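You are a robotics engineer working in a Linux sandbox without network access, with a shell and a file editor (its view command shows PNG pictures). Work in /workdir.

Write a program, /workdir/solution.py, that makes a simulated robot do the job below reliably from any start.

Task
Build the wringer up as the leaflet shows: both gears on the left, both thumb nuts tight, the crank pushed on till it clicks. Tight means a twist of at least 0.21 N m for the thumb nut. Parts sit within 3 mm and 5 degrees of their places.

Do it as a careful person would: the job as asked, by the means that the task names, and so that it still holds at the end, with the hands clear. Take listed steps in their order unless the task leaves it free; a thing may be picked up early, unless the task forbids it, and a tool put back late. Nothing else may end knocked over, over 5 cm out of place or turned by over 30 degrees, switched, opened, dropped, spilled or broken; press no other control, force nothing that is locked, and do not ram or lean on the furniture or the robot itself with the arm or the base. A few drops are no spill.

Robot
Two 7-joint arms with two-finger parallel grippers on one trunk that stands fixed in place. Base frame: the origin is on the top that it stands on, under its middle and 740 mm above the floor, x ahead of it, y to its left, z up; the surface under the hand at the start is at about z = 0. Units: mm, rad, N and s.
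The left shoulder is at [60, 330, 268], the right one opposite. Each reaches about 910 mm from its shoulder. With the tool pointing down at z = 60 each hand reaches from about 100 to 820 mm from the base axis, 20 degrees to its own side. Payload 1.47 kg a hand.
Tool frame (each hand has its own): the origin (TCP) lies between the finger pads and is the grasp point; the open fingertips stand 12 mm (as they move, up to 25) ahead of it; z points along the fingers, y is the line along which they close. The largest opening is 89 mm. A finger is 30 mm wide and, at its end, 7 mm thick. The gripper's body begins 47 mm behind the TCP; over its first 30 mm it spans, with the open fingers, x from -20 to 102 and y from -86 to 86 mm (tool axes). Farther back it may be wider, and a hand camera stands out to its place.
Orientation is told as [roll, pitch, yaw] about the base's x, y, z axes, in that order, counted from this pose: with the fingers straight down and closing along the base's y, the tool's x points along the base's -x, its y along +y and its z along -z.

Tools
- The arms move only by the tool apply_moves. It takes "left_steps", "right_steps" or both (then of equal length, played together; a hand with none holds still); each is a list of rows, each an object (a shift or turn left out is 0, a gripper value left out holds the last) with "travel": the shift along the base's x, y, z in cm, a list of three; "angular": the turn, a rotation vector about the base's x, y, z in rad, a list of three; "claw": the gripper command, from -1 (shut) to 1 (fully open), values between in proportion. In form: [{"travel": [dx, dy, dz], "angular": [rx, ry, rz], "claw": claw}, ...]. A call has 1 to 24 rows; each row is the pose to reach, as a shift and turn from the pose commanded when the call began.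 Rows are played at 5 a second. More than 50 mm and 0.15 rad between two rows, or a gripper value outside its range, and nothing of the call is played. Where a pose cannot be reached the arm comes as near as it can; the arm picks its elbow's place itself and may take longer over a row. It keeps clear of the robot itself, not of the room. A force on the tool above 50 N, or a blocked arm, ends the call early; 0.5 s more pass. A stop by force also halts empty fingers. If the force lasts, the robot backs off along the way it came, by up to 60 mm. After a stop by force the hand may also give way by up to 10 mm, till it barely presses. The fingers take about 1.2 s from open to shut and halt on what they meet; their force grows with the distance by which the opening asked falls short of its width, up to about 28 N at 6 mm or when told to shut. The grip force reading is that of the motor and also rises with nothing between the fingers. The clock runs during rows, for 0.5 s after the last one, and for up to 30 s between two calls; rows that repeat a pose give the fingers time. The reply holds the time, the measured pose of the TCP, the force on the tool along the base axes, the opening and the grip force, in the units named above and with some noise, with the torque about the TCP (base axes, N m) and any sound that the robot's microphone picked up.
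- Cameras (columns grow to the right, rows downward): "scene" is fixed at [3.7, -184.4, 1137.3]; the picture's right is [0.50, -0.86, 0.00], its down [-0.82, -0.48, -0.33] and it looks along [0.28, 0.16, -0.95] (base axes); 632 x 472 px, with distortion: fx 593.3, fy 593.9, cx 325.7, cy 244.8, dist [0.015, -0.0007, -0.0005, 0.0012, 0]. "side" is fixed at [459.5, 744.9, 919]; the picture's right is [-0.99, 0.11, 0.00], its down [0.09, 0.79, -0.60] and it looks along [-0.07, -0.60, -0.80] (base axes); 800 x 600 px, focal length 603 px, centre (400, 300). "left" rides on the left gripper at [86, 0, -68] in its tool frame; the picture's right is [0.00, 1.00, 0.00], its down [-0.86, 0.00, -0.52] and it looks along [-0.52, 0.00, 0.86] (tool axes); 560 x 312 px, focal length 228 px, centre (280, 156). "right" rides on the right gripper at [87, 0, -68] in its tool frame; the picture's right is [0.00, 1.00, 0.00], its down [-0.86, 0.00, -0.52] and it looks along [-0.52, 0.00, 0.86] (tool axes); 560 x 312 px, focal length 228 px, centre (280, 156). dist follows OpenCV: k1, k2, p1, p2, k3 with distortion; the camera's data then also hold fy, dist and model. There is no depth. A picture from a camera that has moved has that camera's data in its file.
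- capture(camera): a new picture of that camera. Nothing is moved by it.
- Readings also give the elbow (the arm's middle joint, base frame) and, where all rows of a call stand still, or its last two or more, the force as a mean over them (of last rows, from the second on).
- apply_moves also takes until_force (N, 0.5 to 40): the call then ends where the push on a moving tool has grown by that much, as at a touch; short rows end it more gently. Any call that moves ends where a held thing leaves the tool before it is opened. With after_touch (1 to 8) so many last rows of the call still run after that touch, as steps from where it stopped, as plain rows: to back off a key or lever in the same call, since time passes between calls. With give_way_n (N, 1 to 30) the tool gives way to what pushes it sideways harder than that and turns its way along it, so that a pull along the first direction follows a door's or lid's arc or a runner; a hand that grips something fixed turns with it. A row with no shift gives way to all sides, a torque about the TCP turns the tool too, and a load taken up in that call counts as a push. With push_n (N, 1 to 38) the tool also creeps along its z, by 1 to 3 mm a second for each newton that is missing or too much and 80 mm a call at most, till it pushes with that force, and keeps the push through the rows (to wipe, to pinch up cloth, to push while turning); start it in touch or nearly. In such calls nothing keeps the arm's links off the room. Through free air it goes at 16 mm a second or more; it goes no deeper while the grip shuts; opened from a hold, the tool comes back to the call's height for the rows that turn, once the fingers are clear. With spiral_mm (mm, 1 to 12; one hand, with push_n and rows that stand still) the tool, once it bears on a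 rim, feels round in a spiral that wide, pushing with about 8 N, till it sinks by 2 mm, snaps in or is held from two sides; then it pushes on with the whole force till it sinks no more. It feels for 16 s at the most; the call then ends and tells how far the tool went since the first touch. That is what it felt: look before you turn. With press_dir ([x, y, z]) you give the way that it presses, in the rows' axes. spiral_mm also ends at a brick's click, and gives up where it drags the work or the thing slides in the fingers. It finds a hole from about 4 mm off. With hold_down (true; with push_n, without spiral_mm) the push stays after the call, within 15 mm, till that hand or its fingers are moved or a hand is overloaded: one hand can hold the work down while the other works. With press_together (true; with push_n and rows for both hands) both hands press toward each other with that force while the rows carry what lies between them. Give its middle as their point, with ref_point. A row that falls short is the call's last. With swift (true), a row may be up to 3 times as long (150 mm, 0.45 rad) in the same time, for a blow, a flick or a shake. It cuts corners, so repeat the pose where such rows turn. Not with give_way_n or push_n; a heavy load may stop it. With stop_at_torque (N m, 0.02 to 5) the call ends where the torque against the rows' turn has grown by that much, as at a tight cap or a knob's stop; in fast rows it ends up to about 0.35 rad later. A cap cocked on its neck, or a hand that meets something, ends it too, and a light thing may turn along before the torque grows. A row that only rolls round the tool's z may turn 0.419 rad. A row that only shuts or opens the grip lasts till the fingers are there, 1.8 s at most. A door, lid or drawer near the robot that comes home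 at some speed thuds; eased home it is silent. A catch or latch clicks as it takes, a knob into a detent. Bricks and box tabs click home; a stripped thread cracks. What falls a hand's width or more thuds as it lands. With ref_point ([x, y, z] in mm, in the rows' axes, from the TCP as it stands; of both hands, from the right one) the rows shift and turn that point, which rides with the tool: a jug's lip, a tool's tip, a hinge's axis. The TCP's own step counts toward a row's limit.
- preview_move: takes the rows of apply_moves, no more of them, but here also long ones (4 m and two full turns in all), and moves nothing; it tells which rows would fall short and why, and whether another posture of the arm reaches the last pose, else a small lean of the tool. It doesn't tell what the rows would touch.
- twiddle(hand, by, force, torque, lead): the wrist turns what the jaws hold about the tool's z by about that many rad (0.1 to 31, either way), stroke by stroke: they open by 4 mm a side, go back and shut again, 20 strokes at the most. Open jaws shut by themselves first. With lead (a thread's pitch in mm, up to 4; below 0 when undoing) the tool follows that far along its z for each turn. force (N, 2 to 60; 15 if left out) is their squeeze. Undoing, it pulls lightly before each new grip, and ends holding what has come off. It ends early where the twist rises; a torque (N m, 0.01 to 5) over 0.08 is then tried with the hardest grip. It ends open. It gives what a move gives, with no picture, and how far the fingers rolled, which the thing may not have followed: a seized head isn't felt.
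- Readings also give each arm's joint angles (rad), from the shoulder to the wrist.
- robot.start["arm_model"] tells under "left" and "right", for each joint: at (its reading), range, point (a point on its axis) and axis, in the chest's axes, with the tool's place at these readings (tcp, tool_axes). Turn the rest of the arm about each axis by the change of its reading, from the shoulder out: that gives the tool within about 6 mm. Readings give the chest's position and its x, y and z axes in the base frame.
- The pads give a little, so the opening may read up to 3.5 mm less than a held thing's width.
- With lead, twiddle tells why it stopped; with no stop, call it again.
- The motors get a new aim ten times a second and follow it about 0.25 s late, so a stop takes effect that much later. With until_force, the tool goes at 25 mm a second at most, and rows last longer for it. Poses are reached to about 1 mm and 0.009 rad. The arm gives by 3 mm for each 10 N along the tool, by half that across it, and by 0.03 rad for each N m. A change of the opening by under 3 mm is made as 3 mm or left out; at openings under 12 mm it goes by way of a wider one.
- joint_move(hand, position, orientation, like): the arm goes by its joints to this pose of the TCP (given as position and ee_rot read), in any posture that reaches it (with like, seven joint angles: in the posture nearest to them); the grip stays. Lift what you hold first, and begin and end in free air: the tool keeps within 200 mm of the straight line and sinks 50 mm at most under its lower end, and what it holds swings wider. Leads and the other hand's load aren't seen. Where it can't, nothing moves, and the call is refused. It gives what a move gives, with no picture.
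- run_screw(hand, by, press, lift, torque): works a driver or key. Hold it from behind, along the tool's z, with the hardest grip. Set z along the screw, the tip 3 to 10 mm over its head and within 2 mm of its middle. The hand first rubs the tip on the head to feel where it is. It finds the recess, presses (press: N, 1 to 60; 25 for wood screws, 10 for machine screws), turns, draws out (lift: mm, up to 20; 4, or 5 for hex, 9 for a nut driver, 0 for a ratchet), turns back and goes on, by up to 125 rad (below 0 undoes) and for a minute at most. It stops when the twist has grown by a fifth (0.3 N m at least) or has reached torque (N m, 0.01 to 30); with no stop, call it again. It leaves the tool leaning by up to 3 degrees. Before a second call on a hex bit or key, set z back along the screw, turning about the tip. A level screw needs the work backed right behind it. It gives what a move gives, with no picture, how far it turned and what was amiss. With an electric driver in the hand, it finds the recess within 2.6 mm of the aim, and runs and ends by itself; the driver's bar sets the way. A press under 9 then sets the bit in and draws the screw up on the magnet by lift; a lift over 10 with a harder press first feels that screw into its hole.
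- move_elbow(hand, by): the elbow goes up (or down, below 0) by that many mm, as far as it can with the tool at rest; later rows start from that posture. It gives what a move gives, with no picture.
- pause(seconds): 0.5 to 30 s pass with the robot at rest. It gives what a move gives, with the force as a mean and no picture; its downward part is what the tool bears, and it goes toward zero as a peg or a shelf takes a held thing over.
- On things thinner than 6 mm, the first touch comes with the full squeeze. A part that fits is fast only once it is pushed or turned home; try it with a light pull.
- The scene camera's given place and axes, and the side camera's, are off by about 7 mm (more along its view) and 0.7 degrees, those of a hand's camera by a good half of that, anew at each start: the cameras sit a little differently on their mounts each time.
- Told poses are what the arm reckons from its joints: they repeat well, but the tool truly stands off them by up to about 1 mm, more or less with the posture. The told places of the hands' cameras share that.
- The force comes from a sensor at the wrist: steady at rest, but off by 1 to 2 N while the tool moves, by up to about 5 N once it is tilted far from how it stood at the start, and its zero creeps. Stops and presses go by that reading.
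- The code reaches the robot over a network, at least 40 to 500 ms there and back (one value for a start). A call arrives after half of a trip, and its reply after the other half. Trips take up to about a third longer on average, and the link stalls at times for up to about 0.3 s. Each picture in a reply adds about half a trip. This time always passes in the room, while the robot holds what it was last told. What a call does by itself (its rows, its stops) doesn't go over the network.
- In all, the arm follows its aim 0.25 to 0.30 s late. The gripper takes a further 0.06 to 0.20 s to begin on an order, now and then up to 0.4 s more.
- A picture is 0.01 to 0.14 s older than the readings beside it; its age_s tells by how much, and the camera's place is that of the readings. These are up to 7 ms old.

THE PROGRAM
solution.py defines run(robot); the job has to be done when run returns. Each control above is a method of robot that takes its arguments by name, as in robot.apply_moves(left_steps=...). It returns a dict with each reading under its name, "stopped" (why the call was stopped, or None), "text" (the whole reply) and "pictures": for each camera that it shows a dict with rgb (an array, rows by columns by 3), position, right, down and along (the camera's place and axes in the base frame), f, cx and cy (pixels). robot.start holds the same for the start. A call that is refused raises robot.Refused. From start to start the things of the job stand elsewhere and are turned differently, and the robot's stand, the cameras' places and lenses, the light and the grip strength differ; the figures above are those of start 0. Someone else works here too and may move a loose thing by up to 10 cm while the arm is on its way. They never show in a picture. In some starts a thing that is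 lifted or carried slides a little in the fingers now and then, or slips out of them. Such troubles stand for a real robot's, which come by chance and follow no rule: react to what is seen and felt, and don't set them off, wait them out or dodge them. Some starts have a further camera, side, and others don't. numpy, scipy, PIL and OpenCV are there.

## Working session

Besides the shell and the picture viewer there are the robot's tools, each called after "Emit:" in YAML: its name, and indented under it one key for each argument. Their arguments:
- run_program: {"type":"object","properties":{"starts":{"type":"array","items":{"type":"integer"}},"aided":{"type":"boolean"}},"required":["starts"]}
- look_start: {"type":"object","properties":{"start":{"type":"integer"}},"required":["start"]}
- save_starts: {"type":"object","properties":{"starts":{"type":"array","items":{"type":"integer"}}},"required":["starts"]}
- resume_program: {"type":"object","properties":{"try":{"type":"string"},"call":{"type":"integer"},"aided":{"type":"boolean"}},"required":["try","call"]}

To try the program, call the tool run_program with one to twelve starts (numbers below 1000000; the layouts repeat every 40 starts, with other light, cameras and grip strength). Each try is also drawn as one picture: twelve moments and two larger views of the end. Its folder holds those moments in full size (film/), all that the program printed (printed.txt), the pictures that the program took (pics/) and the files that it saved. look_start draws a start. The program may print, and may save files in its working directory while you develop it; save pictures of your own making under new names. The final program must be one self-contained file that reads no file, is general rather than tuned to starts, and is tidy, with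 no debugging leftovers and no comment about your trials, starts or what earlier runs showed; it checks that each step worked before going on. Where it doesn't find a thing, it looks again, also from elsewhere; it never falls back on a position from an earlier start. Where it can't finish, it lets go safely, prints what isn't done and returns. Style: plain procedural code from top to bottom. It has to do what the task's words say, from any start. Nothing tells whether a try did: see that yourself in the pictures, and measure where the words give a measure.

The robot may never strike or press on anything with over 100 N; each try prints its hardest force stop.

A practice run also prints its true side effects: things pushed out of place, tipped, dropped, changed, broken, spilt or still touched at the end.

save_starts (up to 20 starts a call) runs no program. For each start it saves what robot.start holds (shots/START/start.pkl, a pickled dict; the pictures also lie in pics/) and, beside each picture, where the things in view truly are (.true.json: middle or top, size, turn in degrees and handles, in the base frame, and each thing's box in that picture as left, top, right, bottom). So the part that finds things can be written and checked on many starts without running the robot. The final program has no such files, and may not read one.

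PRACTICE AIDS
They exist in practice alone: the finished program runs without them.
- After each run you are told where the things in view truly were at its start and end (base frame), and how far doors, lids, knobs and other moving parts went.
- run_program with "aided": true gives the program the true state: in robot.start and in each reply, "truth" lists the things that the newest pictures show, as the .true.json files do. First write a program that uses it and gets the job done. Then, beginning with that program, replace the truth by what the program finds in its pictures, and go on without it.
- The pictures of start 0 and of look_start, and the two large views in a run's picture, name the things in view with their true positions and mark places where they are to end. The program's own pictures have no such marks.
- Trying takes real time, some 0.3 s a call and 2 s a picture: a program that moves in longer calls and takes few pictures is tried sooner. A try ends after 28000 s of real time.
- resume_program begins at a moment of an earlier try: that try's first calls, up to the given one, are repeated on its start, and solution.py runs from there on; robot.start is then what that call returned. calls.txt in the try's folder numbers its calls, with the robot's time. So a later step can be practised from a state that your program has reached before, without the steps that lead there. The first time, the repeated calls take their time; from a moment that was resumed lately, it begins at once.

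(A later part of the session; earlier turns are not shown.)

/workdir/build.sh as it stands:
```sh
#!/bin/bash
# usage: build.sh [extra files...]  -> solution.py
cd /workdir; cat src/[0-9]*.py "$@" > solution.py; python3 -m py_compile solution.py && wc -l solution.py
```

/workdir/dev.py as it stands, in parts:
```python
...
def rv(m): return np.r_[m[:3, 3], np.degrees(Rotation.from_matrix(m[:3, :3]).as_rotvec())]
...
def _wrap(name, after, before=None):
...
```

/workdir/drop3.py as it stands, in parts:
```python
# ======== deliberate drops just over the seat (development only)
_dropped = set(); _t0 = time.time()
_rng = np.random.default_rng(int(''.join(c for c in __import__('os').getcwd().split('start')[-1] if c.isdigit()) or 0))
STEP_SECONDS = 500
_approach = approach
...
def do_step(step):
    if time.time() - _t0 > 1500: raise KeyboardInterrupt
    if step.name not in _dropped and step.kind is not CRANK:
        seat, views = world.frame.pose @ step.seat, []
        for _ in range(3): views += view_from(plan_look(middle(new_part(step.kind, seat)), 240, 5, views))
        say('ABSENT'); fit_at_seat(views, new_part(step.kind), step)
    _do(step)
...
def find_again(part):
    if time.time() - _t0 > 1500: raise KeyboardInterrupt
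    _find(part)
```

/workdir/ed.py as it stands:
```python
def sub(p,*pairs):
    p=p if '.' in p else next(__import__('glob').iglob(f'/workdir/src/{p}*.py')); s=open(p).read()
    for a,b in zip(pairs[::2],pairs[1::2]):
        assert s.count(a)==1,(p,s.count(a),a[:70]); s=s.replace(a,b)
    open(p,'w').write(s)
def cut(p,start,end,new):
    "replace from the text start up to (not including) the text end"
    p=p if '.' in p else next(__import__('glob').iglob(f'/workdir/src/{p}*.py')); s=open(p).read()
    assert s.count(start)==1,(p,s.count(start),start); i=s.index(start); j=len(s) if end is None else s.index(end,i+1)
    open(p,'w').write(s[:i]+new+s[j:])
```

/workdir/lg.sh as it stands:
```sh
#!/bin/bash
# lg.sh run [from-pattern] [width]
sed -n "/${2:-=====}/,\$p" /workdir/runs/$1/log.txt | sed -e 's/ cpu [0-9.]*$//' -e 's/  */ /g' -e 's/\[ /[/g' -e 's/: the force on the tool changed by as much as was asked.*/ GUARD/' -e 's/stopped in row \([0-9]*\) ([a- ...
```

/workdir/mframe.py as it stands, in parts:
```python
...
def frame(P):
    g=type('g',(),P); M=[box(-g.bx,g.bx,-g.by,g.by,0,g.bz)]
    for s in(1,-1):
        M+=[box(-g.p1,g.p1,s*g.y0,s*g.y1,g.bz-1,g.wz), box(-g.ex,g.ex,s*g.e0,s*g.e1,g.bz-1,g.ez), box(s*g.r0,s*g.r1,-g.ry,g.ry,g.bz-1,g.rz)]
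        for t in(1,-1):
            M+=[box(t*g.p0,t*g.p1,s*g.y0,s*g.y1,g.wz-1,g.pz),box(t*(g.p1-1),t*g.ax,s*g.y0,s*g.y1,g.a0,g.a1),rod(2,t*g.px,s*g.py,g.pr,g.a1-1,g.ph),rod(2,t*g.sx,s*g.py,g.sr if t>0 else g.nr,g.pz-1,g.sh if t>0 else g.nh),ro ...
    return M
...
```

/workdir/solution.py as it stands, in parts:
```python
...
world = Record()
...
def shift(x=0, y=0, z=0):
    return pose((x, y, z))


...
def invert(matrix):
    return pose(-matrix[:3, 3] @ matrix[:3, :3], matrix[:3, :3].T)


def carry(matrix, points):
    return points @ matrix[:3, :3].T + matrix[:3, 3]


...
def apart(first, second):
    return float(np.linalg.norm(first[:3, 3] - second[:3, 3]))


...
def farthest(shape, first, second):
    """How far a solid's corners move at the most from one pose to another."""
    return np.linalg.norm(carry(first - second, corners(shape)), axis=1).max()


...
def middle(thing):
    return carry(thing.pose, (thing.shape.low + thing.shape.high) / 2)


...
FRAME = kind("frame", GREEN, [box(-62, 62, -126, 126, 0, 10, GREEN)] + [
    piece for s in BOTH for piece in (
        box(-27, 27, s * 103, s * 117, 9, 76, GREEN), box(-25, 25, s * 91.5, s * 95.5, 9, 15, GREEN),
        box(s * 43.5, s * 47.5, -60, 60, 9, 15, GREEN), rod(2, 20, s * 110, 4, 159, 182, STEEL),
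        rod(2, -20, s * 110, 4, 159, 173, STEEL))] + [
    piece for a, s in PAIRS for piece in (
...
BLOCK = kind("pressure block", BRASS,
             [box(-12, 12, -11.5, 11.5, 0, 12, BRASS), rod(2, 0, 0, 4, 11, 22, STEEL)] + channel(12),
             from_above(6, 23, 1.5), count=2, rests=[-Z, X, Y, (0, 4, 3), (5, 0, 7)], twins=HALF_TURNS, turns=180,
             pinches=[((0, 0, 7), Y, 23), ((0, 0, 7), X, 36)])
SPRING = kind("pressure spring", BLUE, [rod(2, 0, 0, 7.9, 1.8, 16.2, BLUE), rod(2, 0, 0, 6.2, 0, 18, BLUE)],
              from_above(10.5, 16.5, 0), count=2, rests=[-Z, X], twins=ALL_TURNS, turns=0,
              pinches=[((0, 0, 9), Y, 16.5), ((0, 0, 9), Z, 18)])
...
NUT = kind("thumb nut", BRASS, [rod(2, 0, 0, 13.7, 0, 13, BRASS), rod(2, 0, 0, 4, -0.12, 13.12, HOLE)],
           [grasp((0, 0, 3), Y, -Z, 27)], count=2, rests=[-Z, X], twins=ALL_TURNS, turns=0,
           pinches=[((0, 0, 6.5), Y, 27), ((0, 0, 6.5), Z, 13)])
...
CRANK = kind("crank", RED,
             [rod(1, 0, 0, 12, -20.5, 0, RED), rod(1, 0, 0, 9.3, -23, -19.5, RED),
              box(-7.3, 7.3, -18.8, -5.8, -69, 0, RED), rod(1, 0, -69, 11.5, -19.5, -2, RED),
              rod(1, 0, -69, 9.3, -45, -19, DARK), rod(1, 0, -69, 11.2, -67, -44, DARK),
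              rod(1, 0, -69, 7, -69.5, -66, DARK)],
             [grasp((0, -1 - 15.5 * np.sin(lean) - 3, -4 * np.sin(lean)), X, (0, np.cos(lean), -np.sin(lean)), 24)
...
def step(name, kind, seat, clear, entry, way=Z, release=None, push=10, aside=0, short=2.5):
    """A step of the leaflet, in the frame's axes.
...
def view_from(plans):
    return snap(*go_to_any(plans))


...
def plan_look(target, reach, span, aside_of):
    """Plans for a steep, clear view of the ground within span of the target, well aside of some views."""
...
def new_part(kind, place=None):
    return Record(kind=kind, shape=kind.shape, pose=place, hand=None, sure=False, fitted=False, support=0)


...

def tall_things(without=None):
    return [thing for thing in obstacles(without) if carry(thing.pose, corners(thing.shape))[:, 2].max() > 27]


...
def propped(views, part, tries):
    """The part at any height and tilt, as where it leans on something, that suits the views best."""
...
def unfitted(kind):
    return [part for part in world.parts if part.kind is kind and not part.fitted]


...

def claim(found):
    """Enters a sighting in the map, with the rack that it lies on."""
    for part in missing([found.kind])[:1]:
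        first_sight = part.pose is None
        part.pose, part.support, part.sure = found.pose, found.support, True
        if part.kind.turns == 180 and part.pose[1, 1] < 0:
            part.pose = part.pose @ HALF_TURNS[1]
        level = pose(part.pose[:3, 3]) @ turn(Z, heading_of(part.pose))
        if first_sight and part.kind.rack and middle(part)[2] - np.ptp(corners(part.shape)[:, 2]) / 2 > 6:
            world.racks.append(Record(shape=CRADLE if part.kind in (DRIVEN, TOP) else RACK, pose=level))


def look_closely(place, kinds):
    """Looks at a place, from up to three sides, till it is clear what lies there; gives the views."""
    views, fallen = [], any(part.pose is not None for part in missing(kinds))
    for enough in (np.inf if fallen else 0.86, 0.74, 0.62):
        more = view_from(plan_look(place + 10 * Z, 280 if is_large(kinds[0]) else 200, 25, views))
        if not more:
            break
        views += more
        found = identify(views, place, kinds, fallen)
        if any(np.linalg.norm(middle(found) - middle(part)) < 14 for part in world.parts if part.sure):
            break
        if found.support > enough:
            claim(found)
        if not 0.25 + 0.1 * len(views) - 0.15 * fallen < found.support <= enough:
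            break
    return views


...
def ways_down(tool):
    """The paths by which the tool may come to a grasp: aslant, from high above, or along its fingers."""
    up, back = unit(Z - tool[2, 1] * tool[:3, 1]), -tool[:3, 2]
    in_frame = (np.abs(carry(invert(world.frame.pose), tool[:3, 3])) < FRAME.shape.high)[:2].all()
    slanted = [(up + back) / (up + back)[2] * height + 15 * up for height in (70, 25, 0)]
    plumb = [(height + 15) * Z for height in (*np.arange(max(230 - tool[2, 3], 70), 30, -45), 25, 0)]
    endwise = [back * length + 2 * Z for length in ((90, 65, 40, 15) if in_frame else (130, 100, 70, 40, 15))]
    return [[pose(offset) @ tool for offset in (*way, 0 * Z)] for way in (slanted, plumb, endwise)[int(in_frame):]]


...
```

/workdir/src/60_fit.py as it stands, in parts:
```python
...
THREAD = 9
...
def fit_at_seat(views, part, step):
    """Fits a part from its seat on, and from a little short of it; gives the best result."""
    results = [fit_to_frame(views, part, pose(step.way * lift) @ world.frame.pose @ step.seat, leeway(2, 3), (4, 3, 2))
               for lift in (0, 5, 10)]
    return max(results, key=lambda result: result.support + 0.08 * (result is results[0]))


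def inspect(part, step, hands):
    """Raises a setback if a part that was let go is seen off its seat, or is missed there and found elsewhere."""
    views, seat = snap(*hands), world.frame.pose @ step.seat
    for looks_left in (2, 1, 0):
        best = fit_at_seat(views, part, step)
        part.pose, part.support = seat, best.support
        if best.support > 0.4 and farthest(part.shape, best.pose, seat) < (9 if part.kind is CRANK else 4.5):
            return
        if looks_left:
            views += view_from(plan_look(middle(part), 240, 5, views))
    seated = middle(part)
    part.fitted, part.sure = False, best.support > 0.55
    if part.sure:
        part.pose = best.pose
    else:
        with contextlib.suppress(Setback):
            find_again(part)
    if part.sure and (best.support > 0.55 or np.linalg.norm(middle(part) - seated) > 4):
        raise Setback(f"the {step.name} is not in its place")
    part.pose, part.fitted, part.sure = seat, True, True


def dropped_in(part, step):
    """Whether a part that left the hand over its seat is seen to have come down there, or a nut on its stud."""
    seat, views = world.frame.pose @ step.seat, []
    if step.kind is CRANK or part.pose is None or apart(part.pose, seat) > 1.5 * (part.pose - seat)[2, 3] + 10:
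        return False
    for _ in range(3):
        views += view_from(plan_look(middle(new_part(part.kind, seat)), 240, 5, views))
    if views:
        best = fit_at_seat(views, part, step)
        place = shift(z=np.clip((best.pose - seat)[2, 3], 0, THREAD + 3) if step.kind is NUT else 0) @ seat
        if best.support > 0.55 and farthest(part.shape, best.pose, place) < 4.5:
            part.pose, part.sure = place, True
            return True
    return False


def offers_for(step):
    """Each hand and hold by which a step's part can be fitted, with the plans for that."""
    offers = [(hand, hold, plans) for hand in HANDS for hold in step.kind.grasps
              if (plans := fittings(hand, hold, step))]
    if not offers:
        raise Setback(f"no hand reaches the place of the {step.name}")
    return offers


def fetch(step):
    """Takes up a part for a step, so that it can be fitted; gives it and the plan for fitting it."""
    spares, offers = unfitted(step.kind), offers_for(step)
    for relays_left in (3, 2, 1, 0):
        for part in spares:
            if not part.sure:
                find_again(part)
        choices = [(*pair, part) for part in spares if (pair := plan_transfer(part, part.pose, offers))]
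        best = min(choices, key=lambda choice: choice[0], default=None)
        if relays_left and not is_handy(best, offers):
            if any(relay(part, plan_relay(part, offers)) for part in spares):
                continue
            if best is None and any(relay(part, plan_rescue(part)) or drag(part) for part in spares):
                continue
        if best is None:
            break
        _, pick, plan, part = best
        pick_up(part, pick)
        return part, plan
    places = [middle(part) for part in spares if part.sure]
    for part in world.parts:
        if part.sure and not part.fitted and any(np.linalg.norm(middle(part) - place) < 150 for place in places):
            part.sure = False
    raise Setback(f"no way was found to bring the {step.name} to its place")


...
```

```bash
cd /workdir; ./lg.sh 033_start3 "=====" 170 | head -90; echo; ./lg.sh 033_start12 "=====" 170 | head -90
```

```text
[154 292] ===== drip pan
[161 304] examine 0.96 [0. 0.5 0.1]
[166 312] pick_up drip pan right sup 0.96 moved [0.6 1.1 0.2] width 2.8 cost 0.2 lean 0
[177 336] post_watcher ['left', 'right'] cam [-355. 327. 343.]
[180 338] mg 2 sup 0.86 change [0.2 -1.3 -0.5 -0. -0. 0.1] at [0.2 -1.9 213.9 0.1 -0.1 0. ] 
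[184 351] DROP drip pan 17
[184 351] PRINT drip pan: dropped on purpose
[186 356] ===== drip pan
[199 379] fit_at_seat 3 views sup 0.89 off [3. -0.3 2.4 -0.2 -3.3 -0.1]
[205 391] identify 1 views at [290. -107.9 0. ]: drip pan 0.00 [281.1 -110.2 10. ] up [0. 0. 1.]
[210 402] identify 1 views at [290. -150.4 0. ]: drip pan 0.00 [274.5 -112.7 10. ] up [0. 0. 1.]
[213 408] identify 1 views at [290. -67.9 0. ]: drip pan 0.00 [305.5 -90.1 10. ] up [0. 0. 1.]
[227 436] identify 1 views at [292.5 -105.4 0. ]: drip pan 0.00 [299.2 -107.7 10. ] up [0. 0. 1.]
[230 441] identify 1 views at [292.5 -65.4 0. ]: drip pan 0.00 [299.2 -109.8 10. ] up [0. 0. 1.]
[235 453] identify 1 views at [297.5 -145.4 0. ]: drip pan 0.00 [306.4 -114.4 10. ] up [0. 0. 1.]
[238 469] identify 1 views at [292.5 -102.9 12. ]: drip pan 0.88 [291.4 -101.5 22.3] up [0. -0. 1.]
[243 480] identify 2 views at [292.5 -102.9 12. ]: drip pan 0.88 [291.9 -101.7 22.3] up [0. 0. 1.]
[243 480] find_again drip pan
[250 494] examine 0.95 [0.7 2.3 -0. ]
[255 504] pick_up drip pan right sup 0.95 moved [0.3 -0.1 0.1] width 3.2 cost 0.2 lean 1
[258 517] post_watcher ['left', 'right'] cam [-273. 1. 331.]
[261 518] mg 2 sup 0.88 change [0.7 -0.1 2. -0.8 -0.2 0.2] at [0.9 0.1 216.4 -0.6 -0.2 0. ] 
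[266 530] mg 2 sup 0.93 change [-0.7 1.2 1.1 0.2 -0.1 -0. ] at [-0.6 1. 23.1 0.1 -0.1 -0. ] 
[268 531] am right [329.7, -114.1, 41.0] [-0.7, -0.3, 1.0] 2.8 | row 3 GUARD
[268 532] insert at [0. -0.1 11.6 0. -0.1 -0. ] F [-0.7, -0.3, 1.0]
[274 540] inspect [-0.5 -0.1 -0.5 0.1 -1.6 -0.2] sup 0.88 
[286 563] ABSENT
[286 563] fit_at_seat 3 views sup 0.00 off [0. -0. -0. -0. 0. -0.]
[286 563] ===== left bearing fork
[287 566] route none
[287 566] route none
[287 566] route none
[295 590] examine 0.90 [-0.9 -0.2 0.2]
[300 598] pick_up bearing fork left sup 0.90 moved [0.4 0.1 0.1] width 23.2 cost 0.3 lean 1
[314 625] post_watcher ['right', 'left'] cam [58. 141. 212.]
[317 626] mg 2 sup 0.90 change [-0.7 -0.6 -0.6 -0.2 1.1 -0.1] at [1.3 110.9 210.4 -1.7 -0.5 179.8] 
[321 634] DROP left bearing fork 75
[321 634] PRINT left bearing fork: dropped on purpose
[323 636] ===== left bearing fork
[336 662] fit_at_seat 3 views sup 0.83 off [0. 0.2 -0.9 0. -0.6 -0.1]
[336 662] take_over left bearing fork
[347 681] ABSENT
[347 681] fit_at_seat 3 views sup 0.00 off [0. -0. -0. 0. -0. 0.]
[347 681] ===== right bearing fork
[354 693] examine 0.89 [0.4 0.1 -0.1]
[359 700] pick_up bearing fork right sup 0.89 moved [-1.3 -0.2 0. ] width 23.2 cost 3.4 lean 20
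[368 718] post_watcher ['left', 'right'] cam [222. 459. 212.]
[371 719] mg 2 sup 0.85 change [0.2 -0. 0. -0.9 -0.2 -0.4] at [-0.5 -110.1 210.4 0.4 -1.5 179.6] 
[375 725] DROP right bearing fork 103
[375 725] PRINT right bearing fork: dropped on purpose
[377 727] ===== right bearing fork
[390 754] fit_at_seat 3 views sup 0.81 off [0.1 0. -0.7 -0. -0.3 0.4]
[390 754] take_over right bearing fork
[403 778] ABSENT
[403 778] fit_at_seat 3 views sup 0.01 off [-0.5 -0. 0.7 0.1 -0. -0.2]
[403 778] ===== driven roller
[411 792] examine 0.98 [-0.1 1.5 0.3]
[416 800] pick_up driven roller right sup 0.98 moved [0.4 2.3 0.4] width 35.6 cost 0.2 lean 0
[425 818] post_watcher ['left', 'right'] cam [306. -319. 155.]
[428 819] mg 2 sup 0.94 change [-0.3 -1.5 0. 0.1 -0.1 -0. ] at [-1.4 -1.4 223.4 0.1 0. 0.2] 
[432 827] DROP driven roller 70
[432 827] PRINT driven roller: dropped on purpose
[434 830] ===== driven roller
[445 848] fit_at_seat 3 views sup 0.94 off [-0.5 -0.6 -0.7 -0.3 -0. -0.1]
[445 848] take_over driven roller
[455 866] ABSENT
[455 866] fit_at_seat 3 views sup 0.06 off [-0.1 -2.4 0.3 0.9 0. 0.4]
[455 866] ===== top roller
[462 878] examine 0.92 [0.4 1.4 0.4]
[467 887] pick_up top roller right sup 0.92 moved [0. 3.2 0.4] width 36.0 cost 0.2 lean 0
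[476 905] post_watcher ['left', 'right'] cam [233. -320. 155.]
[479 906] mg 2 sup 0.85 change [-0.2 -0.7 -0.1 0.2 -0.1 -0.1] at [-0.5 -0.8 222.8 0.2 -0. 0.2] 
[483 915] DROP top roller 16
[483 915] PRINT top roller: dropped on purpose
[485 918] ===== top roller
[496 935] fit_at_seat 3 views sup 0.86 off [-0.2 -1.8 2.9 -1.9 0. -0.1]
[502 948] identify 1 views at [362.5 -60.4 0. ]: top roller 0.27 [343.2 -84.5 18.5] up [-0. 0. 1.]
[505 954] identify 2 views at [362.5 -60.4 0. ]: top roller 0.23 [343.7 -84.4 18.3] up [-0. 0. 1.]
[508 964] identify 1 views at [362.5 -100.4 0. ]: top roller 0.17 [372. -139.8 18.5] up [0. 0. 1.]
[514 976] identify 1 views at [142.5 312.1 0. ]: top roller 0.01 [151.4 267.2 18.5] up [0. -0. 1.]
[528 1006] identify 1 views at [452.5 389.6 0. ]: top roller 0.02 [493.7 415.3 30.5] up [0. -0. 1.]
[532 1014] identify 1 views at [222.5 -120.4 0. ]: top roller 0.23 [208.9 -104.3 18.5] up [0. 0. 1.]
[537 1024] identify 2 views at [222.5 -120.4 0. ]: top roller 0.12 [210.1 -110.8 30.5] up [0. 0. 1.]
[541 1036] identify 1 views at [142.5 317.1 0. ]: top roller 0.00 [150.8 262.8 30.5] up [-0. -0. 1.]
[544 1052] identify 1 views at [245. -97.9 64. ]: top roller 0.03 [212.4 -83.9 82.5] up [0. -0. 1.]
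[547 1056] identify 1 views at [242.5 -137.9 64. ]: top roller 0.05 [209.1 -101.3 82.5] up [-0. 0. 1.]
[550 1061] identify 1 views at [292.5 -107.9 142. ]: top roller 0.06 [250.7 -73.4 160.5] up [-0. -0. 1.]
[593 1140] identify 1 views at [35. 462.1 0. ]: top roller 0.02 [38.3 425.5 30.5] up [0. 0. 1.]
[596 1145] identify 1 views at [350. -582.9 0. ]: top roller 0.06 [395.1 -582.6 18.5] up [-0. 0. 1.]
[599 1148] identify 1 views at [310. -582.9 0. ]: top roller 0.06 [362.8 -586.1 30.5] up [0. 0. 1.]

[161 324] ===== drip pan
[168 337] examine 0.94 [0.1 -0.3 0.1]
[173 345] pick_up drip pan right sup 0.94 moved [0.6 -0.5 0. ] width 2.9 cost 0.2 lean 0
[185 377] post_watcher ['left', 'right'] cam [-168. 368. 307.]
[188 378] mg 2 sup 0.95 change [2.5 -0.8 -3.2 -0.1 -1.2 -0. ] at [2.6 -1.8 211.2 0.1 -1.1 0.1] 
[192 393] DROP drip pan 34
[192 393] PRINT drip pan: dropped on purpose
[194 397] ===== drip pan
[208 427] fit_at_seat 3 views sup 0.78 off [3.3 0.3 2.3 0.1 -5.1 1.1]
[214 439] identify 1 views at [342.5 45.5 0. ]: drip pan 0.00 [327. 36.6 10. ] up [0. 0. 1.]
[219 448] identify 1 views at [335. 85.5 0. ]: drip pan 0.00 [343.9 63.3 10. ] up [0. 0. 1.]
[224 459] identify 1 views at [345. 5.5 0. ]: drip pan 0.00 [356.1 38.8 10. ] up [0. 0. 1.]
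[238 494] identify 1 views at [347.5 43. 0. ]: drip pan 0.00 [356.4 62.9 10. ] up [0. 0. 1.]
[241 498] identify 1 views at [347.5 3. 0. ]: drip pan 0.00 [356.4 38.5 10. ] up [0. 0. 1.]
[245 506] identify 1 views at [347.5 83. 0. ]: drip pan 0.13 [330. 86.3 10. ] up [0. 0. 1.]
[248 522] identify 1 views at [345. 48. 25.]: drip pan 0.60 [345.4 55.2 34.6] up [0. -0. 1.]
[252 531] identify 2 views at [345. 48. 25.]: drip pan 0.93 [345.5 51. 22.3] up [0. -0. 1.]
[252 531] find_again drip pan
[259 550] examine 0.97 [0.9 0.1 -0.1]
[264 560] pick_up drip pan left sup 0.97 moved [-0.6 -0.1 -0. ] width 2.9 cost 0.2 lean 2
[268 575] post_watcher ['right', 'left'] cam [-97. -1. 295.]
[271 576] mg 2 sup 0.77 change [1.3 1.8 0.3 -0.1 -0.3 0.3] at [1.1 1.7 215.5 0. -0.4 0.3] 
[276 589] mg 2 sup 0.89 change [-0.7 -1.6 0.7 0.5 0.1 -0.3] at [-0.5 -1.4 22.9 0.2 0.1 -0.6] 
[278 593] insert at [-0.4 -0.1 9.8 0. 0.1 -0.1] F [-2.1, 1.6, 4.0]
[284 601] inspect [-0.8 -0.2 -0.6 -0.1 -0.5 0. ] sup 0.85 
[295 623] ABSENT
[295 623] fit_at_seat 3 views sup 0.00 off [0. 0. -0. -0. 0. 0.]
[295 623] ===== left bearing fork
[305 643] examine 0.91 [0.8 0.8 0. ]
[310 651] pick_up bearing fork left sup 0.91 moved [-0.2 -0.7 0.2] width 23.2 cost 0.2 lean 0
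[319 669] post_watcher ['right', 'left'] cam [-94. 59. 210.]
[322 671] mg 2 sup 0.93 change [0.7 -0.7 -0.4 -0.4 0.2 -0.2] at [-0.7 111.1 210.6 -0.3 -0.9 179.8] 
[326 677] DROP left bearing fork 110
[326 677] PRINT left bearing fork: dropped on purpose
[327 678] ===== left bearing fork
[342 710] fit_at_seat 3 views sup 0.04 off [-0.1 -0.5 0.4 0.3 -0.4 0.8]
[348 723] identify 1 views at [272.5 100.5 0. ]: pressure block 0.47 [305.3 84. 9.8] up [-0. -0.8 -0.6]
[352 730] identify 2 views at [272.5 100.5 0. ]: thumb nut 0.50 [304.1 69.8 13.7] up [-1. -0. 0.]
[357 746] identify 3 views at [272.5 100.5 0. ]: thumb nut 0.50 [304.1 69.8 13.7] up [-1. -0. 0.]
[362 761] identify 1 views at [247.5 93. 0. ]: thumb nut 0.47 [214.8 58.8 6.6] up [-0. 0. 1.]
[365 768] identify 2 views at [247.5 93. 0. ]: thumb nut 0.47 [214.8 58.8 6.6] up [-0. 0. 1.]
[369 781] identify 3 views at [247.5 93. 0. ]: pressure block 0.66 [216.6 66.5 11.5] up [-0. -1. -0.]
[373 791] identify 1 views at [247.5 120.5 0. ]: bearing fork 0.19 [217.5 89.5 18. ] up [-1. -0. 0.]
[389 828] identify 1 views at [25. -204.5 0. ]: thumb nut 0.00 [-3.5 -223.7 6.6] up [0. 0. 1.]
[396 844] identify 1 views at [122.5 -72. 0. ]: thumb nut 0.00 [128.3 -100.6 6.6] up [0. 0. 1.]
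[399 848] identify 1 views at [25. -94.5 0. ]: bearing fork 0.00 [0.2 -63.8 25. ] up [0. 0. 1.]
[405 870] identify 1 views at [330. 128. 77.]: pressure block 0.49 [328.4 126.7 95. ] up [-1. 0. 0.]
[410 881] identify 2 views at [330. 128. 77.]: pressure block 0.28 [328.1 126.4 88.5] up [0. -1. -0.]
[413 888] identify 1 views at [340. 160.5 155. ]: pressure block 0.60 [319.6 157.7 166.1] up [0. -0. 1.]
[418 900] identify 2 views at [340. 160.5 155. ]: thumb nut 0.41 [342.1 156.7 161.7] up [-0. 0. 1.]
[423 915] identify 3 views at [340. 160.5 155. ]: thumb nut 0.43 [334.2 157.9 161.6] up [-0. -0. 1.]
[426 926] identify 1 views at [315. 150.5 168. ]: pressure block 0.75 [330.8 152.7 177.9] up [-0. -0.8 -0.6]
[431 937] identify 2 views at [315. 150.5 168. ]: thumb nut 0.46 [340.8 156.2 174.6] up [0. 0. 1.]
[434 947] identify 3 views at [315. 150.5 168. ]: thumb nut 0.41 [341.5 156.8 174.6] up [0. -0. 1.]
[475 1030] identify 1 views at [210. 65.5 0. ]: pressure block 0.51 [216.2 63. 11.5] up [-0. -1. 0.]
[478 1039] identify 2 views at [210. 65.5 0. ]: pressure block 0.46 [209.7 63.7 18. ] up [-1. -0. 0.]
[481 1050] identify 1 views at [282.5 295.5 0. ]: thumb nut 0.00 [255.3 273.3 6.6] up [0. 0. 1.]
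[485 1078] identify 1 views at [340. 160.5 142. ]: pressure block 0.60 [343.8 151.2 153.2] up [-0.6 -0. -0.8]
[490 1092] identify 2 views at [340. 160.5 142. ]: thumb nut 0.46 [345.3 161.7 155.5] up [-1. 0. 0.]
[495 1110] identify 3 views at [340. 160.5 142. ]: thumb nut 0.49 [341.6 162.1 155.5] up [-1. -0. -0.]
[498 1120] identify 1 views at [300. 263. 64.]: thumb nut 0.30 [311. 287.9 77.7] up [-1. -0. 0.]
[501 1128] identify 2 views at [300. 263. 64.]: thumb nut 0.13 [270.6 271.7 70.7] up [-0. 0. 1.]
[504 1136] identify 1 views at [315. 153. 168.]: thumb nut 0.65 [321. 161.8 181.7] up [-1. 0. 0.]
[509 1146] identify 2 views at [315. 153. 168.]: thumb nut 0.53 [321.8 162.4 181.8] up [-1. -0. 0.]
[512 1155] identify 3 views at [315. 153. 168.]: thumb nut 0.45 [341.7 156.6 174.5] up [-0. 0. 1.]
[557 1256] identify 1 views at [207.5 65.5 0. ]: pressure block 0.47 [209.2 64.4 11. ] up [0. -0. 1.]
[564 1272] identify 2 views at [207.5 65.5 0. ]: pressure block 0.65 [208.9 64.7 11. ] up [0. -0. 1.]
[570 1291] identify 3 views at [207.5 65.5 0. ]: pressure block 0.65 [208.9 64.7 11. ] up [0. -0. 1.]
[573 1302] identify 1 views at [275. 303. 0.]: pressure block 0.00 [255.4 321.2 11. ] up [0. 0. 1.]
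[576 1329] identify 1 views at [340. 160.5 142. ]: pressure block 0.47 [340.4 139.5 153.5] up [-0. -1. 0.]
[581 1344] identify 2 views at [340. 160.5 142. ]: pressure block 0.38 [338.6 160.1 153.5] up [-0.6 -0. -0.8]
[584 1355] identify 3 views at [340. 160.5 142. ]: thumb nut 0.48 [344.1 161.3 155.6] up [-1. 0. -0.]
[587 1365] identify 1 views at [315. 153. 168.]: pressure block 0.69 [324.4 156.2 179. ] up [0. 0. 1.]
[592 1378] identify 2 views at [315. 153. 168.]: pressure block 0.43 [324.4 156.3 179. ] up [0. 0. 1.]
[595 1388] identify 3 views at [315. 153. 168.]: thumb nut 0.39 [334.2 161.1 174.5] up [0. -0. 1.]
[598 1397] identify 1 views at [297.5 260.5 64. ]: thumb nut 0.48 [318.3 281.4 77.7] up [-1. -0. 0.]
[601 1404] identify 2 views at [297.5 260.5 64. ]: thumb nut 0.23 [318.3 281.4 77.7] up [-1. -0. 0.]
[646 1515] identify 1 views at [340. 160.5 142. ]: bearing fork 0.56 [322.3 150.8 167. ] up [0. -0. 1.]
[651 1529] identify 2 views at [340. 160.5 142. ]: pressure block 0.45 [338.2 149.5 152.9] up [-0. 0. 1.]
[656 1546] identify 3 views at [340. 160.5 142. ]: bearing fork 0.92 [334.7 155.5 176.8] up [-0.4 -0.2 0.9]
[656 1546] find_again bearing fork
[665 1570] examine 0.84 [0.5 -0.8 0.1]
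[670 1578] pick_up bearing fork right sup 0.84 moved [-0.1 0.3 0. ] width 23.2 cost 0.2 lean 0
[676 1597] post_watcher ['left', 'right'] cam [130. 238. 249.]
[679 1598] mg 2 sup 0.79 change [-0.3 -0. -0.1 0.3 -0.3 0.1] at [-0. 109.9 211.3 0.3 -0.4 0.2] 
[679 1598] PRINT left bearing fork: the left bearing fork has slid too far in the fingers
[685 1610] am right [210.9, 64.5, 64.9] [1.7, -0.2, -0.2] 23.2 | row 6 GUARD
[692 1622] identify 1 views at [210. 64.9 0. ]: bearing fork 0.72 [210.2 64.9 25.2] up [-0. 0. -1.]
[695 1628] identify 2 views at [210. 64.9 0. ]: bearing fork 0.80 [210. 64.7 25.1] up [0. 0. 1.]
[695 1628] put_down bearing fork at [209.7 64.2 64.5]
```

```bash
cd /workdir && cat > e.py <<'EOF'
from ed import *
cut('60','def dropped_in(part, step):','def offers_for(','''def dropped_in(part, step):
    """Whether a part that left the hand over its seat is seen to have come down there, or a nut on its stud.

    If it has caught on the way instead, it is entered in the map as it hangs.
    """
    seat, views = world.frame.pose @ step.seat, []
    if step.kind is CRANK or part.pose is None or apart(part.pose, seat) > 1.5 * (part.pose - seat)[2, 3] + 10:
        return False
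    for _ in range(3):
        views += view_from(plan_look(middle(new_part(part.kind, seat)) + 25 * Z, 260, 5, views))
    if not views:
        return False
    best = fit_at_seat(views, part, step)
    place = shift(z=np.clip((best.pose - seat)[2, 3], 0, THREAD + 3) if step.kind is NUT else 0) @ seat
    if best.support > 0.55 and farthest(part.shape, best.pose, place) < 3.5:
        part.pose, part.sure = place, True
        return True
    if not part.sure:
        trials = [propped(views, new_part(part.kind, shift(z=lift) @ seat), 8) for lift in range(0, step.stops[0], 12)]
        found = propped(views, max(trials, key=lambda trial: trial.support), 30)
        if found.support > 0.72 and not is_known(found):
            part.pose, part.sure = found.pose, True
    return False


''')
sub('60','''            if not part.sure:
                find_again(part)
        choices =''','''            if not part.sure:
                find_again(part)
        spares = [part for part in unfitted(step.kind) if over_frame(middle(part))] or unfitted(step.kind)
        choices =''')
sub('45','''        if any(np.linalg.norm(middle(found) - middle(part)) < 14 for part in world.parts if part.sure):
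''','''        if is_known(found):
''','''def claim(found):
''','''def is_known(found):
    return any(np.linalg.norm(middle(found) - middle(part)) < 14 for part in world.parts if part.sure)


def claim(found):
''','''def tall_things(''','''def over_frame(point):
    return (np.abs(carry(invert(world.frame.pose), point)) < FRAME.shape.high)[:2].all()


def tall_things(''')
sub('50','''    in_frame = (np.abs(carry(invert(world.frame.pose), tool[:3, 3])) < FRAME.shape.high)[:2].all()
''','''    in_frame = over_frame(tool[:3, 3])
''')
sub('drop3.py','''    if step.name not in _dropped and step.kind is not CRANK:
''','''    if step.name not in _dropped and step.kind in (BLOCK, SPRING, NUT):
''','''plan_look(middle(new_part(step.kind, seat)), 240, 5, views)''','''plan_look(middle(new_part(step.kind, seat)) + 25 * Z, 260, 5, views)''','''_dropped = set();''','''_dropped = {'drip pan', 'driven roller', 'right bearing fork'};''')
EOF
PYTHONPATH=. python3 e.py && sed -i 's/> 1500/> 1700/g; s/STEP_SECONDS = 500/STEP_SECONDS = 900/' drop3.py && cat >> dev.py <<'EOF'
_wrap('dropped_in', lambda r, m, p, s: f'{r} sure {p.sure} at {rv(invert(world.frame.pose @ s.seat) @ p.pose)}' if m != _n[0] else None, lambda p, s: _n[0])
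EOF
./build.sh; awk 'length>120' solution.py; grep -n "def fetch" -A28 src/60_fit.py; ./build.sh dev.py drop3.py
```

```text
2267 solution.py
280:def fetch(step):
281-    """Takes up a part for a step, so that it can be fitted; gives it and the plan for fitting it."""
282-    spares, offers = unfitted(step.kind), offers_for(step)
283-    for relays_left in (3, 2, 1, 0):
284-        for part in spares:
285-            if not part.sure:
286-                find_again(part)
287-        spares = [part for part in unfitted(step.kind) if over_frame(middle(part))] or unfitted(step.kind)
288-        choices = [(*pair, part) for part in spares if (pair := plan_transfer(part, part.pose, offers))]
289-        best = min(choices, key=lambda choice: choice[0], default=None)
290-        if relays_left and not is_handy(best, offers):
291-            if any(relay(part, plan_relay(part, offers)) for part in spares):
292-                continue
293-            if best is None and any(relay(part, plan_rescue(part)) or drag(part) for part in spares):
294-                continue
295-        if best is None:
296-            break
297-        _, pick, plan, part = best
298-        pick_up(part, pick)
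299-        return part, plan
300-    places = [middle(part) for part in spares if part.sure]
301-    for part in world.parts:
302-        if part.sure and not part.fitted and any(np.linalg.norm(middle(part) - place) < 150 for place in places):
303-            part.sure = False
304-    raise Setback(f"no way was found to bring the {step.name} to its place")
305-
306-
307-def leave(part, step, hands, tight):
308-    """Takes the last of the hands away from a fitted part, and looks that over."""
2411 solution.py
```

```bash
cd /workdir && cat > e.py <<'EOF'
from ed import *
sub('60','''    spares, offers = unfitted(step.kind), offers_for(step)
    for relays_left in (3, 2, 1, 0):
        for part in spares:
''','''    offers = offers_for(step)
    for relays_left in (3, 2, 1, 0):
        for part in unfitted(step.kind):
''')
EOF
PYTHONPATH=. python3 e.py && ./build.sh dev.py drop3.py
```

```text
2411 solution.py
```

Emit:
run_program:
  starts: [3,12]

```text
start 3: the program ran to its end; ended at 1583 s after 808 calls; force stops 0; side effects: none; picture: runs/034_start3/film.png
truly, at the start (base frame, mm): drip pan middle [373.0, -430.0, 10.0], turned -97.0 degrees; bearing fork middle [69.0, -455.0, 25.0], turned -177.0 degrees; bearing fork middle [231.0, -345.0, 25.0], turned 114.0 degrees; driven roller middle [199.0, 211.0, 30.0], turned -180.0 degrees; top roller middle [273.0, 219.0, 30.0], turned -180.0 degrees; pressure block middle [193.0, -399.0, 11.0], turned -164.0 degrees; pressure block middle [379.0, -267.0, 11.0], turned 169.0 degrees; pressure spring middle [170.0, -109.0, 9.0], turned 48.0 degrees; pressure spring middle [193.0, -267.0, 9.0], turned 90.0 degrees; top bar middle [480.0, -435.0, 17.0], turned -90.0 degrees; feed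 board middle [347.0, 234.0, 16.0], turned -94.0 degrees; feed board middle [437.0, 256.0, 16.0], turned -86.0 degrees; thumb nut middle [249.0, -408.0, 7.0], turned -163.0 degrees; thumb nut middle [177.0, -464.0, 7.0], turned 97.0 degrees; crank handle middle [575.0, 216.0, 12.0], turned -3.0 degrees; leaflet middle [592.0, -65.0, 133.0], turned -91.0 degrees
truly, at the end (base frame, mm): drip pan middle [290.0, -100.0, 20.0], turned -90.0 degrees; bearing fork middle [290.0, -210.0, 101.0], turned -90.0 degrees; bearing fork middle [290.0, 10.0, 101.0], turned 90.0 degrees; driven roller middle [291.0, -104.0, 88.0], turned -180.0 degrees; top roller middle [291.0, -96.0, 124.0], turned -180.0 degrees; pressure block middle [290.0, -210.0, 141.0], turned -90.0 degrees; pressure block middle [290.0, 10.0, 141.0], turned -91.0 degrees; pressure spring middle [290.0, -210.0, 150.0], turned 179.0 degrees; top bar middle [290.0, -100.0, 166.0], turned -90.0 degrees; feed board middle [347.0, 234.0, 16.0], turned -94.0 degrees; feed board middle [437.0, 256.0, 16.0], turned -86.0 degrees; thumb nut middle [310.0, 10.0, 178.0], turned -105.0 degrees; thumb nut middle [177.0, -464.0, 7.0], turned 97.0 degrees; crank handle middle [575.0, 216.0, 12.0], turned -3.0 degrees; leaflet middle [592.0, -65.0, 133.0], turned -91.0 degrees
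left bearing fork: dropped on purpose
top roller: dropped on purpose
left pressure block: dropped on purpose
right pressure block: the left hand does not reach the pressure block
right pressure block: dropped on purpose
solution.py:2331: RuntimeWarning: invalid value encountered in arccos
  _wrap('pick_up', lambda r, m, p, plan: f'{p.kind.name} {plan.hand} sup {p.support:.2f} moved {(p.pose - m)[:3, 3]} width {p.width} cost {plan.cost:.1f} lean {np.degrees(np.arccos(-plan.path[0][2, 2])):.0f}', lambda p, plan: p.pose)
left spring: dropped on purpose
right spring: dropped on purpose
top bar: dropped on purpose
left thumb nut: dropped on purpose
Traceback (most recent call last):
  File "solution.py", line 2361, in run
    try: _run(Spy(robot))
         ~~~~^^^^^^^^^^^^
  File "solution.py", line 2262, in run
    complete(steps[0])
    ~~~~~~~~^^^^^^^^^^
  File "solution.py", line 2232, in complete
    return do_step(step)
  File "solution.py", line 2402, in do_step
    if time.time() - _t0 > 1700: raise KeyboardInterrupt
                                 ^^^^^^^^^^^^^^^^^^^^^^^
KeyboardInterrupt

start 12: the program ran to its end; ended at 1663 s after 778 calls; force stops 0; side effects: none; picture: runs/034_start12/film.png
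truly, at the start (base frame, mm): drip pan middle [415.0, -318.0, 10.0], turned -76.0 degrees; bearing fork middle [209.0, 64.0, 25.0], turned 27.0 degrees; bearing fork middle [435.0, -114.0, 25.0], turned 7.0 degrees; driven roller middle [249.0, 361.0, 30.0], turned -180.0 degrees; top roller middle [323.0, 369.0, 30.0], turned -180.0 degrees; pressure block middle [342.0, -181.0, 11.0], turned 58.0 degrees; pressure block middle [218.0, -291.0, 11.0], turned 144.0 degrees; pressure spring middle [627.0, -285.0, 9.0], turned -149.0 degrees; pressure spring middle [504.0, -107.0, 9.0], turned -87.0 degrees; top bar middle [532.0, -293.0, 17.0], turned -86.0 degrees; feed board middle [410.0, 376.0, 16.0], turned -90.0 degrees; feed board middle [482.0, 375.0, 16.0], turned -90.0 degrees; thumb nut middle [268.0, -304.0, 7.0], turned -84.0 degrees; thumb nut middle [117.0, -249.0, 7.0], turned 98.0 degrees; crank handle middle [570.0, 434.0, 12.0], turned -12.0 degrees; leaflet middle [640.0, 99.0, 133.0], turned -90.0 degrees
truly, at the end (base frame, mm): drip pan middle [340.0, 51.0, 20.0], turned -90.0 degrees; bearing fork middle [340.0, 160.0, 101.0], turned 90.0 degrees; bearing fork middle [340.0, -60.0, 101.0], turned 90.0 degrees; driven roller middle [339.0, 45.0, 88.0], turned 180.0 degrees; top roller middle [341.0, 55.0, 124.0], turned 0.0 degrees; pressure block middle [339.0, 160.0, 140.0], turned 90.0 degrees; pressure block middle [340.0, -60.0, 141.0], turned 90.0 degrees; pressure spring middle [338.0, 160.0, 150.0], turned -152.0 degrees; pressure spring middle [338.0, -59.0, 150.0], turned -66.0 degrees; top bar middle [340.0, 50.0, 166.0], turned -90.0 degrees; feed board middle [410.0, 376.0, 16.0], turned -90.0 degrees; feed board middle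 [482.0, 375.0, 16.0], turned -90.0 degrees; thumb nut middle [360.0, 160.0, 178.0], turned -68.0 degrees; thumb nut middle [360.0, -60.0, 185.0], turned 122.0 degrees; crank handle middle [570.0, 434.0, 12.0], turned -12.0 degrees; leaflet middle [640.0, 99.0, 133.0], turned -90.0 degrees
left bearing fork: the bearing fork left the left hand
left bearing fork: dropped on purpose
top roller: dropped on purpose
left pressure block: dropped on purpose
right pressure block: dropped on purpose
left spring: dropped on purpose
right spring: dropped on purpose
top bar: dropped on purpose
left thumb nut: dropped on purpose
right thumb nut: dropped on purpose
Traceback (most recent call last):
  File "solution.py", line 2361, in run
    try: _run(Spy(robot))
         ~~~~^^^^^^^^^^^^
  File "solution.py", line 2262, in run
    complete(steps[0])
    ~~~~~~~~^^^^^^^^^^
  File "solution.py", line 2232, in complete
    return do_step(step)
  File "solution.py", line 2402, in do_step
    if time.time() - _t0 > 1700: raise KeyboardInterrupt
                                 ^^^^^^^^^^^^^^^^^^^^^^^
KeyboardInterrupt
```

```bash
cd /workdir; for r in 034_start3 034_start12; do ./lg.sh $r "=====" 190 | grep "DROP\|fit_at_seat\|dropped_in\|take_over\|PRINT\|tighten\|twiddle\|find_again\|ABSENT\|inspect\|END"; echo; done
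```

```text
[180 343] inspect [-0.5 -1.1 -0.7 1.2 -1.5 -0.5] sup 0.89 
[215 403] DROP left bearing fork 67
[215 403] PRINT left bearing fork: dropped on purpose
[230 432] fit_at_seat 3 views sup 0.89 off [-0.2 0.2 -0.3 -0.3 0.5 -0.2]
[230 432] dropped_in True sure True at [0. 0. 0. 0. 0. 0.]
[230 432] take_over left bearing fork
[268 492] inspect [0.4 0.1 -0.9 -0. 0.1 0.1] sup 0.43 
[312 560] inspect [0.6 0.9 -0.2 0.1 0. 0.1] sup 0.96 
[341 613] DROP top roller 22
[341 613] PRINT top roller: dropped on purpose
[354 634] fit_at_seat 3 views sup 0.89 off [0.4 -1.3 2.4 -1.8 -0. -0.1]
[354 634] dropped_in False sure True at [0.7 -1.7 2.6 -1.7 -0.1 -0.1]
[390 698] inspect [0.7 0.5 -0.3 0. -0. 0. ] sup 0.81 
[402 718] ABSENT
[402 718] fit_at_seat 3 views sup 0.42 off [-0.3 0.5 -3. -0.3 -1.1 -1. ]
[432 766] DROP left pressure block 44
[432 766] PRINT left pressure block: dropped on purpose
[445 787] fit_at_seat 3 views sup 0.72 off [-0.3 0.7 1.5 -2. -0.4 0. ]
[445 787] dropped_in True sure True at [0. 0. 0. 0. 0. 0.]
[445 787] take_over left pressure block
[456 808] ABSENT
[456 808] fit_at_seat 3 views sup 0.37 off [-0.1 0.5 1.1 -1.5 0. 1.1]
[462 818] PRINT right pressure block: the left hand does not reach the pressure block
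[475 840] ABSENT
[475 840] fit_at_seat 3 views sup 0.44 off [-0. 0.1 -1.6 -0.3 -1.4 -0.4]
[501 887] DROP right pressure block 38
[501 887] PRINT right pressure block: dropped on purpose
[514 908] fit_at_seat 3 views sup 0.52 off [-0.8 -0.9 13.5 -0.7 -1.7 0.4]
[514 908] dropped_in False sure True at [2.5 0.1 24.1 0.9 -20.2 1.1]
[588 1032] inspect [-0.1 0.1 -0.4 0.2 -0.9 -0. ] sup 0.84 
[600 1054] ABSENT
[600 1054] fit_at_seat 3 views sup 0.00 off [0. 0. 0. 0. 0. 0.]
[628 1108] DROP left spring 18
[628 1108] PRINT left spring: dropped on purpose
[642 1131] fit_at_seat 3 views sup 0.97 off [-0.7 0.3 0.5 -0.3 -1.9 -0. ]
[642 1131] dropped_in True sure True at [0. 0. 0. 0. 0. 0.]
[642 1131] take_over left spring
[653 1152] ABSENT
[653 1152] fit_at_seat 3 views sup 0.00 off [0. 0. 0. 0. 0. 0.]
[679 1230] DROP right spring 29
[679 1230] PRINT right spring: dropped on purpose
[693 1253] fit_at_seat 3 views sup 0.95 off [0.9 0.3 0.8 0.4 -0.5 0. ]
[693 1253] dropped_in True sure True at [0. 0. 0. 0. 0. 0.]
[693 1253] take_over right spring
[721 1294] DROP top bar 29
[721 1294] PRINT top bar: dropped on purpose
[735 1316] fit_at_seat 3 views sup 0.86 off [0.2 -0.4 0.8 0.3 1.5 -0.1]
[735 1316] dropped_in True sure True at [0. 0. 0. 0. 0. 0.]
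[735 1316] take_over top bar
[746 1339] ABSENT
[746 1339] fit_at_seat 3 views sup 0.02 off [0.6 1.3 0.4 -0. -0. -0. ]
[777 1390] DROP left thumb nut 7
[777 1390] PRINT left thumb nut: dropped on purpose
[789 1409] fit_at_seat 3 views sup 0.71 off [0.3 -0.1 6. -0.3 0.1 -0. ]
[789 1409] dropped_in True sure True at [-0. -0. 6. 0. 0. 0.]
[794 1416] twiddle left [310.5, 9.2, 200.7] [0.0, -0.5, 0.0] 41.6 | fingers rolled: 16.755 / strokes: 6
[796 1479] twiddle left [310.4, 8.9, 197.8] [0.3, -1.0, 0.0] 41.6 | fingers rolled: 15.533 / strokes: 6
[798 1542] twiddle left [310.4, 9.2, 197.7] [0.2, -0.9, 0.1] 41.6 | fingers rolled: 5.637 / strokes: 4 / stopped: the twist at the wrist rose to the torque asked for
[798 1578] tighten True
[803 1583] inspect [-0.1 -1.5 2.7 1.6 -0.7 0. ] sup 0.62 
[803 1583] take_over left thumb nut
[803 1583] END real 1790

[174 351] inspect [-0.3 0.9 -0.7 0.3 -0.1 0. ] sup 0.88 
[188 378] PRINT left bearing fork: the bearing fork left the left hand
[201 401] find_again bearing fork
[228 453] DROP left bearing fork 75
[228 453] PRINT left bearing fork: dropped on purpose
[242 478] fit_at_seat 3 views sup 0.83 off [0.5 -0.4 -0.8 -0.6 -0.2 -0.6]
[242 478] dropped_in True sure True at [0. 0. 0. 0. 0. 0.]
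[242 478] take_over left bearing fork
[308 599] inspect [0.4 -2.5 -0.8 -3.3 0.5 -0.8] sup 0.49 
[347 667] inspect [-0.8 -0.1 -0.3 -0.1 0. -0.2] sup 0.97 
[378 735] DROP top roller 56
[378 735] PRINT top roller: dropped on purpose
[391 757] fit_at_seat 3 views sup 0.87 off [0.4 1.2 -1. -0.2 0. -0.2]
[391 757] dropped_in True sure True at [0. 0. 0. 0. 0. 0.]
[391 757] take_over top roller
[403 784] ABSENT
[403 784] fit_at_seat 3 views sup 0.41 off [-0.7 -0.6 -1.6 -1.5 -0.8 -3.1]
[436 842] DROP left pressure block 25
[436 842] PRINT left pressure block: dropped on purpose
[449 864] fit_at_seat 3 views sup 0.86 off [-0.2 -0.3 -0.2 -2.6 -0.8 -0.6]
[449 864] dropped_in True sure True at [0. 0. 0. 0. 0. 0.]
[449 864] take_over left pressure block
[459 884] ABSENT
[459 884] fit_at_seat 3 views sup 0.37 off [0.1 0.3 2.4 -2.3 0.1 0.9]
[484 929] DROP right pressure block 25
[484 929] PRINT right pressure block: dropped on purpose
[498 957] fit_at_seat 3 views sup 0.82 off [0.2 -0.4 -0.7 -0.8 -1.7 0.9]
[498 957] dropped_in True sure True at [0. 0. 0. 0. 0. 0.]
[498 957] take_over right pressure block
[509 980] ABSENT
[509 980] fit_at_seat 3 views sup 0.00 off [0. 0. 0. 0. 0. 0.]
[541 1037] DROP left spring 26
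[541 1037] PRINT left spring: dropped on purpose
[555 1062] fit_at_seat 3 views sup 0.94 off [-0.8 0.1 -0.8 0.4 -2.8 0. ]
[555 1062] dropped_in True sure True at [0. 0. 0. 0. 0. 0.]
[555 1062] take_over left spring
[565 1083] ABSENT
[565 1083] fit_at_seat 3 views sup 0.00 off [0. 0. 0. 0. 0. 0.]
[590 1133] DROP right spring 22
[590 1133] PRINT right spring: dropped on purpose
[603 1156] fit_at_seat 3 views sup 0.95 off [-0.5 0.6 0.4 0.5 -1.9 -0. ]
[603 1156] dropped_in True sure True at [0. 0. 0. 0. 0. 0.]
[603 1156] take_over right spring
[631 1209] DROP top bar 33
[631 1209] PRINT top bar: dropped on purpose
[643 1229] fit_at_seat 3 views sup 0.84 off [-0.2 0. 0.4 0.1 1.2 0.2]
[643 1229] dropped_in True sure True at [0. 0. 0. 0. 0. 0.]
[643 1229] take_over top bar
[654 1251] ABSENT
[654 1251] fit_at_seat 3 views sup 0.03 off [-1. 1.1 -0.1 -0.3 -0.1 0. ]
[688 1312] DROP left thumb nut 6
[688 1312] PRINT left thumb nut: dropped on purpose
[700 1332] fit_at_seat 3 views sup 0.86 off [0.8 -0.3 6. -0.8 -1.9 -0. ]
[700 1332] dropped_in True sure True at [0. 0. 6. 0. 0. 0.]
[706 1346] twiddle left [359.3, 160.6, 202.8] [0.5, 0.4, 0.0] 41.2 | fingers rolled: 19.373 / strokes: 7
[708 1413] twiddle left [359.0, 160.7, 199.6] [0.5, 0.5, 0.2] 41.2 | fingers rolled: 15.708 / strokes: 6
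[710 1476] twiddle left [360.1, 160.4, 198.8] [0.3, 0.4, 0.0] 41.2 | fingers rolled: 2.688 / strokes: 3 / stopped: the twist at the wrist rose to the torque asked for
[710 1503] tighten True
[715 1508] inspect [-1.4 0.1 2.2 0.3 -0.4 0. ] sup 0.66 
[715 1508] take_over left thumb nut
[726 1532] ABSENT
[726 1532] fit_at_seat 3 views sup 0.00 off [-0.1 0.1 0.1 -0. 0.2 0. ]
[777 1661] DROP right thumb nut 17
[777 1661] PRINT right thumb nut: dropped on purpose
[778 1662] END real 1913
```

```bash
cd /workdir && cat > e.py <<'EOF'
from ed import *
sub('60','''        if best.support > 0.4 and farthest(part.shape, best.pose, seat) < (9 if part.kind is CRANK else 4.5):
            return
''','''        if (best.support > (0.55 if part.kind is BLOCK else 0.4)
                and farthest(part.shape, best.pose, seat) < (9 if part.kind is CRANK else 4.5)):
            return
''','''    if best.support > 0.55 and farthest(part.shape, best.pose, place) < 3.5:''','''    if best.support > 0.6 and farthest(part.shape, best.pose, place) < 3.5:''')
sub('dev.py','np.arccos(-plan.path[0][2, 2])','np.arccos(min(1, -plan.path[0][2, 2]))')
EOF
PYTHONPATH=. python3 e.py && ./build.sh dev.py; df -h /workdir | tail -1; free -m
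```

```text
2386 solution.py
/dev/vda        252G   13G   69G  16% /
               total        used        free      shared  buff/cache   available
Mem:            3984         397        3379          13         472        3587
Swap:              0           0           0
```

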